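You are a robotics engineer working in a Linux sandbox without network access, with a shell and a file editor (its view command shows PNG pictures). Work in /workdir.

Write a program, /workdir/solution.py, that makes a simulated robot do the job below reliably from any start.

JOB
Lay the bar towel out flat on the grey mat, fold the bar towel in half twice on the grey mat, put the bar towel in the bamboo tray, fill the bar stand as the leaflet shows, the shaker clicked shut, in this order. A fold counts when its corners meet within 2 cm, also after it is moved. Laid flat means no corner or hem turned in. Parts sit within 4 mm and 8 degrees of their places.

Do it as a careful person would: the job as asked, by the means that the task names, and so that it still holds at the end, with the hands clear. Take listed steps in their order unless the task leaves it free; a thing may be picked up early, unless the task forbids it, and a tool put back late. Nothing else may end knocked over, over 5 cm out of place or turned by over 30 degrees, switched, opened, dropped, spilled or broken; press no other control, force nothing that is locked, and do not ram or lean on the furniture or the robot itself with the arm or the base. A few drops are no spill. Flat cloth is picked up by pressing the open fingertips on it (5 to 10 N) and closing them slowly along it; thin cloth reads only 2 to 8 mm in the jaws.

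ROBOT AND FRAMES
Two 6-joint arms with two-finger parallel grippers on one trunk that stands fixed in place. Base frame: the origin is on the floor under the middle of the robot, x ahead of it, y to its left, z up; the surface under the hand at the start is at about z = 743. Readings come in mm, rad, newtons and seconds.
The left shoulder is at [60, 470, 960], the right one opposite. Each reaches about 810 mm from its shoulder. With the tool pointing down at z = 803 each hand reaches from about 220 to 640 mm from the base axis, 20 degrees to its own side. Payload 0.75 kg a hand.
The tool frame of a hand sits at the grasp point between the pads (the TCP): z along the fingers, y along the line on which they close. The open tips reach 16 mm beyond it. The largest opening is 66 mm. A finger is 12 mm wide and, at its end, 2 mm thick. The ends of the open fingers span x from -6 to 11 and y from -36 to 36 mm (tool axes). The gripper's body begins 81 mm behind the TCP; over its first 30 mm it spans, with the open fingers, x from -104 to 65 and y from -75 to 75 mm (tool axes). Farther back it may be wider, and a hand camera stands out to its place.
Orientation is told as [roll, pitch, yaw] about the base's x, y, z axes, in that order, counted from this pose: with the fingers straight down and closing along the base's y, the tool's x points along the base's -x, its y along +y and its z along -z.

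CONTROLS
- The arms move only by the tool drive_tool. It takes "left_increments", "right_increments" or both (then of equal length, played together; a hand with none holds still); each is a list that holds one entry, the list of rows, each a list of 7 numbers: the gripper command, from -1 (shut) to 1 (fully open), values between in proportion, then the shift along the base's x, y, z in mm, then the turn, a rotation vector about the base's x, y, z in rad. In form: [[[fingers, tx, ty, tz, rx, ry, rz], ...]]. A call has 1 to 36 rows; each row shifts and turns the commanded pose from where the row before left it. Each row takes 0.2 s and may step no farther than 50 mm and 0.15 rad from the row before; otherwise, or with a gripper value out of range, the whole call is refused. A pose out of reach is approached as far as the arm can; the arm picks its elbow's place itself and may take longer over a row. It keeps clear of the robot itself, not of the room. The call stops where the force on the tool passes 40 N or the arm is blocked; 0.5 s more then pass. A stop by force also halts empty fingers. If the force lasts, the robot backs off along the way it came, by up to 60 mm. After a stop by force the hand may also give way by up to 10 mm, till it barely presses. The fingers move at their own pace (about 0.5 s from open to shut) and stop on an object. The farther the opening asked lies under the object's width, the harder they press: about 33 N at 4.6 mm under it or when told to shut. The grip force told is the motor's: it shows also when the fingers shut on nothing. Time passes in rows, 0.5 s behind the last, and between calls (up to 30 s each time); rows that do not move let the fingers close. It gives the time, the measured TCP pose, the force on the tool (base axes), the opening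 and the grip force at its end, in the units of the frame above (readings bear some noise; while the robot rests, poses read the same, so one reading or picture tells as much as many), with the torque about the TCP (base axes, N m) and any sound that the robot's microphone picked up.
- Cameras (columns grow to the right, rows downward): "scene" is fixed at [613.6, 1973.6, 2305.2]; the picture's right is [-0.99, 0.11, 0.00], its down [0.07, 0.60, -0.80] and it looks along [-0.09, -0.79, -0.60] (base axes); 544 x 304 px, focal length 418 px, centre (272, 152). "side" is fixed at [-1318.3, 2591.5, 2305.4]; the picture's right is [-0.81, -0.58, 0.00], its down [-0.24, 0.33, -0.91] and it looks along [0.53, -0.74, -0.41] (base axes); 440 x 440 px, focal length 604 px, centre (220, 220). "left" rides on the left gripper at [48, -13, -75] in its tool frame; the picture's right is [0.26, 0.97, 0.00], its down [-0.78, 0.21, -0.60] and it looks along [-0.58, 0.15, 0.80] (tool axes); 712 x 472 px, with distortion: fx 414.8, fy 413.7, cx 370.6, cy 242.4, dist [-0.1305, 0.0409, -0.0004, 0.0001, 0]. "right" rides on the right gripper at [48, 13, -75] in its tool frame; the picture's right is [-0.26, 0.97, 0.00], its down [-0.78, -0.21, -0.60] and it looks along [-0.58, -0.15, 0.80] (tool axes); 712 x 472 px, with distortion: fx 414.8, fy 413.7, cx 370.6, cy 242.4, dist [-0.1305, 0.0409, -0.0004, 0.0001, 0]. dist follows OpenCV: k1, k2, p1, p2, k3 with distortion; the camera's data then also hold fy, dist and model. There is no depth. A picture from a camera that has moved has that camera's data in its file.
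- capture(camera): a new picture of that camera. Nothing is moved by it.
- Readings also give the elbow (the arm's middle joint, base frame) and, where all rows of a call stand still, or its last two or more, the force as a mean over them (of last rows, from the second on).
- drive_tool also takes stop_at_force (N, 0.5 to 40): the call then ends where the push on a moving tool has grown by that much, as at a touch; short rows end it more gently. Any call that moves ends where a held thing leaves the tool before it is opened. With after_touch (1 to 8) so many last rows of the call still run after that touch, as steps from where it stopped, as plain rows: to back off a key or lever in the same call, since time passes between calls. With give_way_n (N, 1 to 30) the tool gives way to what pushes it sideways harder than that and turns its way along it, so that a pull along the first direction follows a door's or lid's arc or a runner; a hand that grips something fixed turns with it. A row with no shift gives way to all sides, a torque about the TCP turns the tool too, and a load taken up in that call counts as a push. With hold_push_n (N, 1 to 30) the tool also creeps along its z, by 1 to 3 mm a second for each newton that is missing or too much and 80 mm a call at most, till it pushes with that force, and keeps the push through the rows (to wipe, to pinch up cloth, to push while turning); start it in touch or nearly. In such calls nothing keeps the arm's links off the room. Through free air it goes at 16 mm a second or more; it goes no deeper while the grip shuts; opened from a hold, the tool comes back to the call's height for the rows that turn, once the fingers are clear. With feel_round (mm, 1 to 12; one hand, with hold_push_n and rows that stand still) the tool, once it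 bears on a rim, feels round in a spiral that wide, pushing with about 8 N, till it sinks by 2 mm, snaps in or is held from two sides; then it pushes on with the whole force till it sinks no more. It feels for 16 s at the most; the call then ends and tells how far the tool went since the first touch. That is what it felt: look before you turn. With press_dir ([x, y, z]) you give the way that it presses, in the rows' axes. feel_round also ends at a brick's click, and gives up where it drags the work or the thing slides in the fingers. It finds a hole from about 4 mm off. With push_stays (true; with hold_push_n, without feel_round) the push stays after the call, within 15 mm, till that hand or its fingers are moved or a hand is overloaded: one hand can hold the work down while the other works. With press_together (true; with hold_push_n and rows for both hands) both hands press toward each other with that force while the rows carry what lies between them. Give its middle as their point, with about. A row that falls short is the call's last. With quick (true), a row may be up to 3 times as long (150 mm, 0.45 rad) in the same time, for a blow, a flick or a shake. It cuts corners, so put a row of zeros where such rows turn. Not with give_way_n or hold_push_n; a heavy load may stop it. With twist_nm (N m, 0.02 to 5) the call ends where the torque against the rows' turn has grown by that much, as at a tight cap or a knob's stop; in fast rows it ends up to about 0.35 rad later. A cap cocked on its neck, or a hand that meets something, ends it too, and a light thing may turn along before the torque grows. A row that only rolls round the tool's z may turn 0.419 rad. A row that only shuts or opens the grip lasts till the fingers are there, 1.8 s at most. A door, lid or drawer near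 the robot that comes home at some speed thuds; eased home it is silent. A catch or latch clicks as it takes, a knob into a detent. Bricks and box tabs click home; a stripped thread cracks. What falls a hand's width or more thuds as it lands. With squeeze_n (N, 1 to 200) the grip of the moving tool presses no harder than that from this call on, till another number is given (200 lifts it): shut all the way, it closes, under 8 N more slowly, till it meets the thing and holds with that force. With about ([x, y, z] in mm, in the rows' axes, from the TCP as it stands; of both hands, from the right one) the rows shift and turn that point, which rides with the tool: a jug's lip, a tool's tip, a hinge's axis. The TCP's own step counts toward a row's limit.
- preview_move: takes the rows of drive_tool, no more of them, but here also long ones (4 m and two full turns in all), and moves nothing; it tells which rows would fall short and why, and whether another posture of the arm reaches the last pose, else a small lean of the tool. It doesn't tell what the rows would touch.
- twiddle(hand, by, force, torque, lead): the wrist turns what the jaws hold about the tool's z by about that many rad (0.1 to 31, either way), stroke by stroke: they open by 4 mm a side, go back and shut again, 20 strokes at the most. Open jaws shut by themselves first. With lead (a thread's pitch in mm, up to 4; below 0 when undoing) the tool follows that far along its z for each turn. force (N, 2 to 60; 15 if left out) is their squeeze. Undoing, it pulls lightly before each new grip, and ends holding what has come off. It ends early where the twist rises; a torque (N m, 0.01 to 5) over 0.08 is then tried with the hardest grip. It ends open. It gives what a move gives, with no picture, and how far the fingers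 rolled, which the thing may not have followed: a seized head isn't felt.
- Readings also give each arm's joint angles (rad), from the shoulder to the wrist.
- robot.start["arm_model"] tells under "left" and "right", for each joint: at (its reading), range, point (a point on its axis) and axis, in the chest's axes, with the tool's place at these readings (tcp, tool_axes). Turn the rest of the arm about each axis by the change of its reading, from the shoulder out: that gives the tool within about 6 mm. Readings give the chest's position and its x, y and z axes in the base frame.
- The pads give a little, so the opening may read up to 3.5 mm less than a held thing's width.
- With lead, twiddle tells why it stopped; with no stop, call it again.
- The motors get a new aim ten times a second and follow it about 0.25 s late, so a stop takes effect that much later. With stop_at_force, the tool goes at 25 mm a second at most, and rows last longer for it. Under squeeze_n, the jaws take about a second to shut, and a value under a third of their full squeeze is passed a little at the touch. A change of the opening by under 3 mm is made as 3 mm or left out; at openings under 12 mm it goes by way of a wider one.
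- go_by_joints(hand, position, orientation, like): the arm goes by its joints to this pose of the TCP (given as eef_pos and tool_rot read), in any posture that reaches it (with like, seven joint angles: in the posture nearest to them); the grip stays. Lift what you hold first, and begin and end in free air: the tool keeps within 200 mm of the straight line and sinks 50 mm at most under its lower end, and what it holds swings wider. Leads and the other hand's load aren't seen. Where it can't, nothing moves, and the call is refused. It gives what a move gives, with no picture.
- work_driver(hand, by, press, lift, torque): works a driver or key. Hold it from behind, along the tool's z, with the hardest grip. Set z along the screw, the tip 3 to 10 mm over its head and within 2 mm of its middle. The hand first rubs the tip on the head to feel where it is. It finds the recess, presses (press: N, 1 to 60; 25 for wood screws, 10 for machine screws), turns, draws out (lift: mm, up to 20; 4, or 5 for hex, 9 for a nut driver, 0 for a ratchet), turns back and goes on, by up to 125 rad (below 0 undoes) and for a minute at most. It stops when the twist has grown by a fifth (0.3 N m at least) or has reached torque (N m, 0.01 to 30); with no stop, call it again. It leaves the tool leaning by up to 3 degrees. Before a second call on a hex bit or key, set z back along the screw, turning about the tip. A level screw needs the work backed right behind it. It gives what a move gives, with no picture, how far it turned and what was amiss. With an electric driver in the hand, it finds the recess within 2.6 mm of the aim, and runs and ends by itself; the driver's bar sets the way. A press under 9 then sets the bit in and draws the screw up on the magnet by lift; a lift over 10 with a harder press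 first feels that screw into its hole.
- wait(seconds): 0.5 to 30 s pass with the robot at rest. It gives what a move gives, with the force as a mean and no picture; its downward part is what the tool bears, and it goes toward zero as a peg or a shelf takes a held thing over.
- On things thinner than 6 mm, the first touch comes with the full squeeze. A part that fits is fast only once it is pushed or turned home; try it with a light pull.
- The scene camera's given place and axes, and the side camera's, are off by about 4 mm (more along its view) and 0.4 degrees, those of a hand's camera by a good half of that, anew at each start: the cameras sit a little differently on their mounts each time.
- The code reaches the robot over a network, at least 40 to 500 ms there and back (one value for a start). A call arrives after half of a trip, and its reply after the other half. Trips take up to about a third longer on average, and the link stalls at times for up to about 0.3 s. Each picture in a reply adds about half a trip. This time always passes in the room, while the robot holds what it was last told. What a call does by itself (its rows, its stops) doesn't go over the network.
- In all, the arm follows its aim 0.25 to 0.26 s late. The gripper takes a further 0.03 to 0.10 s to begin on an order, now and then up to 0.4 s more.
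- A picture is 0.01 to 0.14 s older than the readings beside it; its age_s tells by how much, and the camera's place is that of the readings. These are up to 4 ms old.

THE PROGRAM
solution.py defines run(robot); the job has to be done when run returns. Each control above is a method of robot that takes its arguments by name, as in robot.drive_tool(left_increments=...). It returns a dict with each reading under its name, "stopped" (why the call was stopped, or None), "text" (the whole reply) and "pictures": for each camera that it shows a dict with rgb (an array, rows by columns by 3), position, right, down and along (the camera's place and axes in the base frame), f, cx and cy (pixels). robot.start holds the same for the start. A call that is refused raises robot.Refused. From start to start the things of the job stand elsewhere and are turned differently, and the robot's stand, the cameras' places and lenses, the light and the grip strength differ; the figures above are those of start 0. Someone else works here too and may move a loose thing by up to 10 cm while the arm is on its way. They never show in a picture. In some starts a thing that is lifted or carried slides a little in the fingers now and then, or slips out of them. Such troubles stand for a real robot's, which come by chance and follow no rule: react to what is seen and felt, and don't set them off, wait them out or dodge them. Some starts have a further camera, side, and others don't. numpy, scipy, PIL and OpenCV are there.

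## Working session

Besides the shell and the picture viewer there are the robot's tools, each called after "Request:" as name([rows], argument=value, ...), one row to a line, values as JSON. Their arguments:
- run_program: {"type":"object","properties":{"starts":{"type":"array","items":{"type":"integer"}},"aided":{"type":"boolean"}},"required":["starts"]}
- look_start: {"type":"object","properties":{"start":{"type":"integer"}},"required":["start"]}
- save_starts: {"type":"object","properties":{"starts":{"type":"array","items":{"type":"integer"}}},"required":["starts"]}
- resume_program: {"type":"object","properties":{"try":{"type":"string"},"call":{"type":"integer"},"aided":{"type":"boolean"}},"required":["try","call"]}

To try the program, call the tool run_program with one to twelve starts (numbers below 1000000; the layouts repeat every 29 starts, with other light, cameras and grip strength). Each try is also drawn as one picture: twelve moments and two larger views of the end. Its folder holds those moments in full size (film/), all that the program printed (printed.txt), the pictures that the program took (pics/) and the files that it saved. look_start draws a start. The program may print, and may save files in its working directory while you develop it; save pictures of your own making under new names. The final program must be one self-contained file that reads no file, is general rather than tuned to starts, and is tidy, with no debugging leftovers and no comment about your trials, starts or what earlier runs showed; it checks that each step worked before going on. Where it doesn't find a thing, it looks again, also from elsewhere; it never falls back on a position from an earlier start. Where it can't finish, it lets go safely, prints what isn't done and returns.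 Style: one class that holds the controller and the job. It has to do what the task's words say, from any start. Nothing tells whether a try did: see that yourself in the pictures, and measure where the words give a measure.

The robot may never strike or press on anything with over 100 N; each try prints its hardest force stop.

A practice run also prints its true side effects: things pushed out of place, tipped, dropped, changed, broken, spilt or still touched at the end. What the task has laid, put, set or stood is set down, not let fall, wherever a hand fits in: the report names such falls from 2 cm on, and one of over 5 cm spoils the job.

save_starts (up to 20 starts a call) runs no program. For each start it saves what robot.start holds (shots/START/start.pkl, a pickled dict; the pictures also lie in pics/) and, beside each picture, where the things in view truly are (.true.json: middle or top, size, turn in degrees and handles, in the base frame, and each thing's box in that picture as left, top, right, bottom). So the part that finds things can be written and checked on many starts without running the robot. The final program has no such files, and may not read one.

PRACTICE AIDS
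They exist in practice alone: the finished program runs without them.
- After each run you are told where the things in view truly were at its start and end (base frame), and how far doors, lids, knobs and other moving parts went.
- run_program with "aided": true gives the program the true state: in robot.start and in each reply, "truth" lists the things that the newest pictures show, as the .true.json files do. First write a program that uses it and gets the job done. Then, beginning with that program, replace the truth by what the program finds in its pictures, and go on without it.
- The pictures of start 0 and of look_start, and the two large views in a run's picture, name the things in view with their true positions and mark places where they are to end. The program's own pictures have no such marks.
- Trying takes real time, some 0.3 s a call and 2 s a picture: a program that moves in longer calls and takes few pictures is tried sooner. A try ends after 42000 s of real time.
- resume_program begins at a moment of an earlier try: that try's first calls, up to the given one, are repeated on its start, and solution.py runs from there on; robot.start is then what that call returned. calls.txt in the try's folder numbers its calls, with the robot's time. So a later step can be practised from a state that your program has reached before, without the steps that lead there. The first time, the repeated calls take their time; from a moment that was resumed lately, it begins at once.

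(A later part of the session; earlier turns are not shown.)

```bash
cd /workdir && wc -l src/*.py && cat src/00_head.py src/05_funcs.py
```

```text
   84 src/00_head.py
  262 src/05_funcs.py
  247 src/10_arm.py
  179 src/20_calib.py
  181 src/30_cloth_vision.py
  385 src/40_towel.py
  213 src/50_bar_vision.py
  265 src/60_bar.py
   24 src/90_main.py
 1840 total
"""Fold the bar towel into its tray, then fill the bar stand as the leaflet shows.

Lengths are in mm and angles in rad. A pose is a pair (position, rotation matrix) in the base frame.
"""
from contextlib import suppress

import cv2
import numpy as np
from scipy import ndimage
from scipy.optimize import least_squares
from scipy.spatial.transform import Rotation

HANDS = ("left", "right")
SIDE = {"left": 1, "right": -1}
OTHER = {"left": "right", "right": "left"}
UP = np.array([0.0, 0.0, 1.0])
FINGERS_DOWN = np.diag([-1.0, 1.0, -1.0])

JOINTS = [0, 1, 3, 4, 5, 6]
# How far each joint trails its command: by friction, and for each N m of load by more friction and by yielding.
JOINT_PLAY = np.array([2.7, 7.0, 2.0, 2.6, 4.2, 2.4]) * 1e-3
LOAD_PLAY = 1.8e-3
JOINT_GIVE = np.array([8.0, 4.5, 5.5, 12.0, 12.0, 0.0]) * 1e-3
# Expected size of an arm's errors: joint zeros, bending per N m of its own weight, shift of its foot.
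ARM_ERROR = np.r_[np.radians([1, 1, 1, 3, 3, 3]), np.radians([0.01, 0.1, 0.2, 0.3, 0.6, 0.3]), 6, 3, 2]
# The front and the top of the beam that bears the arms.
BEAM_X, BEAM_Z = 170.0, 850.0

FULL_OPENING = 66.0
TIP = np.array([3.5, 0.0, 15.7])
PAD = np.array([3.0, 0.0, 8.0])
# Straight edges of a finger in the tool frame; y counts outward from the pad.
FINGER_EDGES = np.array([[[7.0, 0.0, 15.65], [0.0, 0.0, 15.69]],
                         [[-2.91, 0.32, 12.0], [-12.57, 2.97, -15.0]],
                         [[8.78, 3.97, 12.0], [13.31, 13.18, -10.0]]])

TABLE_Z = 740.0
MAT_Z = 743.0
MAT_HALF = np.array([170.0, 220.0])
CLOTH_Z = MAT_Z + 1
TRAY_Z = 746.0
TRAY_RIM_Z = 762.0
TRAY_HALF = np.array([101.5, 126.5])
CHART_ORIGIN = np.array([160.0, -720.0, 0.0])
CHART_SIZE = (720, 1400)

TOWEL_HALF = np.array([137.0, 187.0])
# How far the outermost stripes lie from the two long hems.
STRIPE_MARGINS = (15.3, 23.3)
SPREAD_TRIES = 9
TOWEL_TRIES = 4
PINCH_FORCE = 5.5
PINCH_DEPTH = 32.0
FLAT_CORNER = 0.55
HEM_INSET = 16.0
HEM_BITE = 26.0
CLOTH_GAP = 0.25
PLEAT = 52.0
STRIP_LEAN = 0.25
STRIP_MIDDLE = 68.0
BACK_BITE = 22.0
BACK_THICK = 14.0
BACK_ROLL = -0.3
EDGE_ROLL = 0.35

# Outlines of the round bar parts: pairs of height and radius, from the foot up.
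PROFILES = {name: np.array(profile, float) for name, profile in {
    "tin": [(0, 24.5), (75, 27.6), (100, 27.7)],
    "dome": [(0, 26.5), (7.9, 26.5), (8, 28.8), (18, 28.8), (26, 26), (32, 20), (36, 12.6), (48.5, 12)],
    "cap": [(0, 16.8), (20, 16.8), (23, 14.8)],
    "jigger": [(0, 17.5), (35, 9), (39, 9), (74, 17.2)],
    "bottle": [(0, 14), (3, 15.4), (55, 15.5), (67, 7.5), (72.9, 7.5), (73, 9.3), (90, 9.3)],
    "muddler": [(0, 12.5), (30, 13), (72, 8), (84, 8), (107, 11), (114, 11), (123, 8.6), (125, 5)]}.items()}
# The stand's holes: distance along it from its middle, and radius.
HOLES = {"tin": (-74.7, 27.1), "jigger": (-8.2, 19.6), "bottle": (43.9, 17.2), "muddler": (89.3, 14.6)}
STAND_HALF = np.array([110.0, 40.0])
STAND_Z = 770.0
OVER_BAR_Z = 940.0
GOOD_FIT = 0.5
TOUCH_FORCE = 6.0
LABEL_DEGREES = 125
# For each part, in the leaflet's order: the height at which it is gripped, and how deep it sinks into its seat.
GRIPS = {"tin": (94, 22), "dome": (45, 8), "cap": (15, 13.5), "jigger": (69, 22), "bottle": (81, 22), "muddler": (111, 22)}
SITS_ON = {"dome": "tin", "cap": "dome"}


class Trouble(Exception):
    """A step of the job cannot be carried out."""


def norm(v):
    return np.linalg.norm(v, axis=-1)


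def unit(v):
    v = np.asarray(v, float)
    return v / np.maximum(np.linalg.norm(v, axis=-1, keepdims=True), 1e-12)


def turn(vector):
    return Rotation.from_rotvec(vector).as_matrix()


def turn_vector(matrix):
    return Rotation.from_matrix(matrix).as_rotvec()


def wrap(angle):
    return (angle + np.pi) % (2 * np.pi) - np.pi


def bearing(v):
    return np.arctan2(v[1], v[0])


def compass(angle):
    return np.stack([np.cos(angle), np.sin(angle), np.zeros_like(angle)], axis=-1)


def at_height(point, z):
    return np.array([point[0], point[1], z], float)


def attitude(heading, lean=0.0, spin=0.0):
    """Tool rotation with the fingers swung by lean from straight down toward heading, then spun about them."""
    return turn(heading * UP) @ turn([0.0, -lean, 0.0]) @ FINGERS_DOWN @ turn(-spin * UP)


def increments(poses):
    """Rows of shift and turn that lead through poses."""
    return np.array([np.r_[b[0] - a[0], turn_vector(b[1] @ a[1].T)] for a, b in zip(poses, poses[1:])])


def pressing(force):
    """The options of a move during which the tool presses down."""
    return {"hold_push_n": force, "press_dir": [0, 0, -1]}


def sample(image, pixels):
    """Interpolated values of a one-channel image at (column, row) places of any shape."""
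    return ndimage.map_coordinates(image, [pixels[..., 1], pixels[..., 0]], order=1, mode="nearest")


def soften(residuals, scale):
    """Residuals under a Cauchy loss, so that outliers weigh little in a least-squares fit."""
    return np.sign(residuals) * scale * np.sqrt(np.log1p((residuals / scale) ** 2))


def correlation(a, b):
    return unit((a - a.mean()).ravel()) @ unit((b - b.mean()).ravel())


def lens_rays(view, pixels):
    """Rays through pixels, in the camera's axes."""
    pixels = np.asarray(pixels, float).reshape(-1, 1, 2)
    if not len(pixels):
        return np.zeros((0, 3))
    matrix = np.array([[view["f"], 0, view["cx"]], [0, view["fy"], view["cy"]], [0, 0, 1]])
    flat = cv2.undistortPointsIter(pixels, matrix, np.asarray(view["dist"]), None, None, (3, 20, 1e-6))
    return np.c_[flat.reshape(-1, 2), np.ones(len(pixels))]


def rays(view, pixels):
    return unit(lens_rays(view, pixels) @ view["axes"].T)


def on_level(view, pixels, z):
    """Where the rays through pixels meet the level plane at height z."""
    ray = rays(view, pixels)
    return view["eye"] + ray * ((z - view["eye"][2]) / np.minimum(ray[:, 2], -1e-3))[:, None]


def project(view, points):
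    """Pixels of points; those behind the camera or far beside its view land well outside the picture."""
    local = (np.asarray(points, float) - view["eye"]) @ view["axes"]
    flat = np.clip(local[..., :2] / np.maximum(local[..., 2:], 1e-3), -3, 3)
    x, y = flat[..., 0], flat[..., 1]
    k1, k2, p1, p2, k3 = view["dist"]
    r2 = x * x + y * y
    radial = 1 + r2 * (k1 + r2 * (k2 + r2 * k3))
    u = x * radial + 2 * p1 * x * y + p2 * (r2 + 2 * x * x)
    v = y * radial + p1 * (r2 + 2 * y * y) + 2 * p2 * x * y
    return np.stack([view["f"] * u + view["cx"], view["fy"] * v + view["cy"]], axis=-1)


def in_picture(view, pixels, margin=4):
    size = np.array(view["rgb"].shape[1::-1])
    return ((pixels >= margin) & (pixels < size - margin)).all(axis=-1)


def meet(origins, directions):
    """The point nearest to several rays, and its largest distance from them."""
    across = np.eye(3) - np.einsum("ni,nj->nij", directions, directions)
    point = np.linalg.lstsq(across.sum(0), np.einsum("nij,nj->i", across, origins), rcond=None)[0]
    return point, norm(np.einsum("nij,nj->ni", across, point - np.asarray(origins))).max()


def disc(radius):
    return cv2.getStructuringElement(cv2.MORPH_ELLIPSE, (2 * radius + 1, 2 * radius + 1))


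def grow(mask, radius):
    """Dilate a mask, or erode it for a negative radius."""
    change = cv2.dilate if radius > 0 else cv2.erode
    return change(mask.astype(np.uint8), disc(abs(radius))) > 0


def magenta(rgb):
    """How far a colour lies from green: high for the towel, near zero for greys, low for wood, lowest for gold."""
    image = np.log(cv2.GaussianBlur(rgb.astype(np.float32), (0, 0), 0.8) + 15)
    return image[..., 0] + image[..., 2] - 2 * image[..., 1]


def chart(view, image, z):
    """A picture redrawn on the level plane at height z, indexed by x and y in mm from CHART_ORIGIN."""
    x, y = np.mgrid[:CHART_SIZE[0] // 4, :CHART_SIZE[1] // 4] * 4 + 1.5
    pixels = project(view, np.dstack([x, y, np.full(x.shape, z)]) + CHART_ORIGIN).astype(np.float32)
    return cv2.remap(image.astype(np.float32), cv2.resize(pixels, CHART_SIZE[::-1]), None, cv2.INTER_LINEAR)


def on_chart(image, points):
    return sample(image.astype(np.float32, copy=False), (np.asarray(points) - CHART_ORIGIN)[..., 1::-1])


def chart_points(cells, z):
    return np.c_[cells, np.full(len(cells), z)] + CHART_ORIGIN


def largest_patch(mask):
    labels, count = ndimage.label(mask)
    return labels == 1 + np.bincount(labels.ravel())[1:].argmax() if count else mask


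def fit_line(points):
    """Middle and direction (from the first point toward the last) of a line through points, and their scatter."""
    middle = points.mean(0)
    _, spread, axes = np.linalg.svd(points - middle, full_matrices=False)
    return middle, axes[0] * np.sign(axes[0] @ (points[-1] - points[0]) + 1e-9), spread[1] / np.sqrt(len(points))


def outline(mask, z):
    """Points 1 mm apart, anticlockwise around a patch of the chart."""
    contour = max(cv2.findContours(mask.astype(np.uint8), cv2.RETR_EXTERNAL, cv2.CHAIN_APPROX_NONE)[0], key=len)
    cells = ndimage.gaussian_filter1d(contour[:, 0, ::-1].astype(float), 1.5, axis=0, mode="wrap")
    length = np.r_[0, np.cumsum(norm(np.diff(cells, axis=0)))]
    return chart_points(np.column_stack([np.interp(np.arange(length[-1]), length, column) for column in cells.T]), z)


def rectangle(points):
    """Middle, axes (nearest to the base's) and size of a patch that is about rectangular."""
    angle = np.radians(cv2.minAreaRect(points[:, :2].astype(np.float32))[2])
    axes = turn(wrap(4 * angle) / 4 * UP)
    low, high = np.percentile(points @ axes, [2, 98], axis=0)
    return axes @ (low + high) / 2, axes, (high - low)[:2] / 0.96


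def depth_in(profile, points):
    """How far points lie inside a round part, given in the part's own axes; negative outside."""
    heights, radii = profile.T
    inward = np.interp(points[..., 2], heights, radii) - norm(points[..., :2])
    level = np.minimum(points[..., 2] - heights[0], heights[-1] - points[..., 2])
    return np.where(np.maximum(inward, level) < 0, -np.hypot(inward, level), np.minimum(inward, level))


def hidden_by(profile, eye, points, behind=False):
    """Whether a round part lies on the lines of sight before points, or also behind them; all in the part's axes."""
    way = unit(points - eye)
    size = profile[-1, 0] / 2 + 20
    lengths = (way @ (profile[-1, 0] / 2 * UP - eye))[:, None] + np.linspace(-size, size, 50)
    inside = depth_in(profile, eye + lengths[..., None] * way[:, None]) > 0.3
    return (inside & (behind | (lengths < norm(points - eye)[:, None]))).any(1)


def ring(height, radius):
    """Points about 4 mm apart on a level circle, and its tangents there."""
    angles = np.linspace(0, 2 * np.pi, int(1.6 * radius), endpoint=False)
    return radius * compass(angles) + height * UP, compass(angles + np.pi / 2)


def silhouette(profile, eye):
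    """Points and tangents of a round part's outline and top rim as seen from an eye, in the part's axes."""
    pieces = [ring(*vertex) for vertex in profile[::-1]]
    for (z0, r0), (z1, r1) in zip(profile, profile[1:]):
        cosine = (r0 + (r1 - r0) / (z1 - z0) * (eye[2] - z0)) / norm(eye[:2])
        for way in (1, -1) if abs(cosine) < 1 else ():
            out = compass(bearing(eye) + way * np.arccos(cosine))
            line = np.linspace(r0 * out + z0 * UP, r1 * out + z1 * UP, int((z1 - z0) / 5) + 2)
            pieces.append((line, np.tile(unit(line[1] - line[0]), (len(line), 1))))
    points, tangents = map(np.concatenate, zip(*pieces))
    keep = ~hidden_by(profile, eye, points, True) | (points[:, 2] == min(profile[-1, 0], eye[2]))
    return points[keep], tangents[keep]


def hand_shape(opening):
    """Points on the fingers and on the front faces of the gripper's body and cameras, in the tool frame."""
    points = []
    for z in np.linspace(-81, 16, 15):
        low, high, thick = (np.interp(z, [-55, -12, 16], ends) for ends in ([-30, -12, -2], [30, 14, 9], [22, 13, 3]))
        points += [(x, side * (opening / 2 + y), z) for x in np.linspace(low, high, 5) for y in (1.6 - z / 10, thick)
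                   for side in (1, -1)]
    for low, high, half, z in ((-28, 28, 75, -81), (35, 68, 35, -72), (-110, -40, 25, -100)):
        points += [(x, y, z) for x in np.linspace(low, high, 6) for y in np.linspace(-half, half, half // 6 + 1)]
    return np.array(points)


def placed(pose, points):
    return pose[0] + points @ pose[1].T


def raised(pose, height):
    return pose[0] + height * UP, pose[1]


def lowest_tip(lean):
    """The point in the tool frame with which leaning fingers touch a level surface."""
    return TIP + [np.clip(25 * lean, -5, 5), 0, 0]


def slanted(tip, roll, spin=0.0, lean=0.0, yaw=0.0, opening=0.0):
    """A pose with the fingers swung to the left by roll and ahead by lean, and the lower fingertip at a point.

    Without spin the fingers close along y, with a quarter turn along x.
    """
    rotation = turn(yaw * UP) @ turn([roll, 0, 0]) @ attitude(0.0, lean, -spin)
    return tip - rotation @ (TIP - [0, opening / 2, 0]), rotation


def edge_openings(bite):
    return np.r_[[bite + 11] * 6, np.arange(bite + 4, 5, -7), 0, 0]


def edge_pose(point, inward, rotation, thickness, opening):
    """A pose with the inner fingertip at a point on cloth of some thickness, and the outer one down on the mat."""
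    roll = min(thickness / max(opening, 14), EDGE_ROLL)
    rolled = turn(roll * np.cross(inward, UP)) @ rotation
    tip = at_height(point, MAT_Z) + max(opening, 10) / 2 * (roll * UP - inward)
    return tip - rolled @ lowest_tip(-rotation[2, 0]), rolled


def grip_pose(name, foot, heading, lean):
    rotation = attitude(heading, lean)
    return foot + GRIPS[name][0] * UP - rotation @ PAD, rotation


def grip_width(name):
    return 2 * np.interp(GRIPS[name][0] + 3, *PROFILES[name].T)
```

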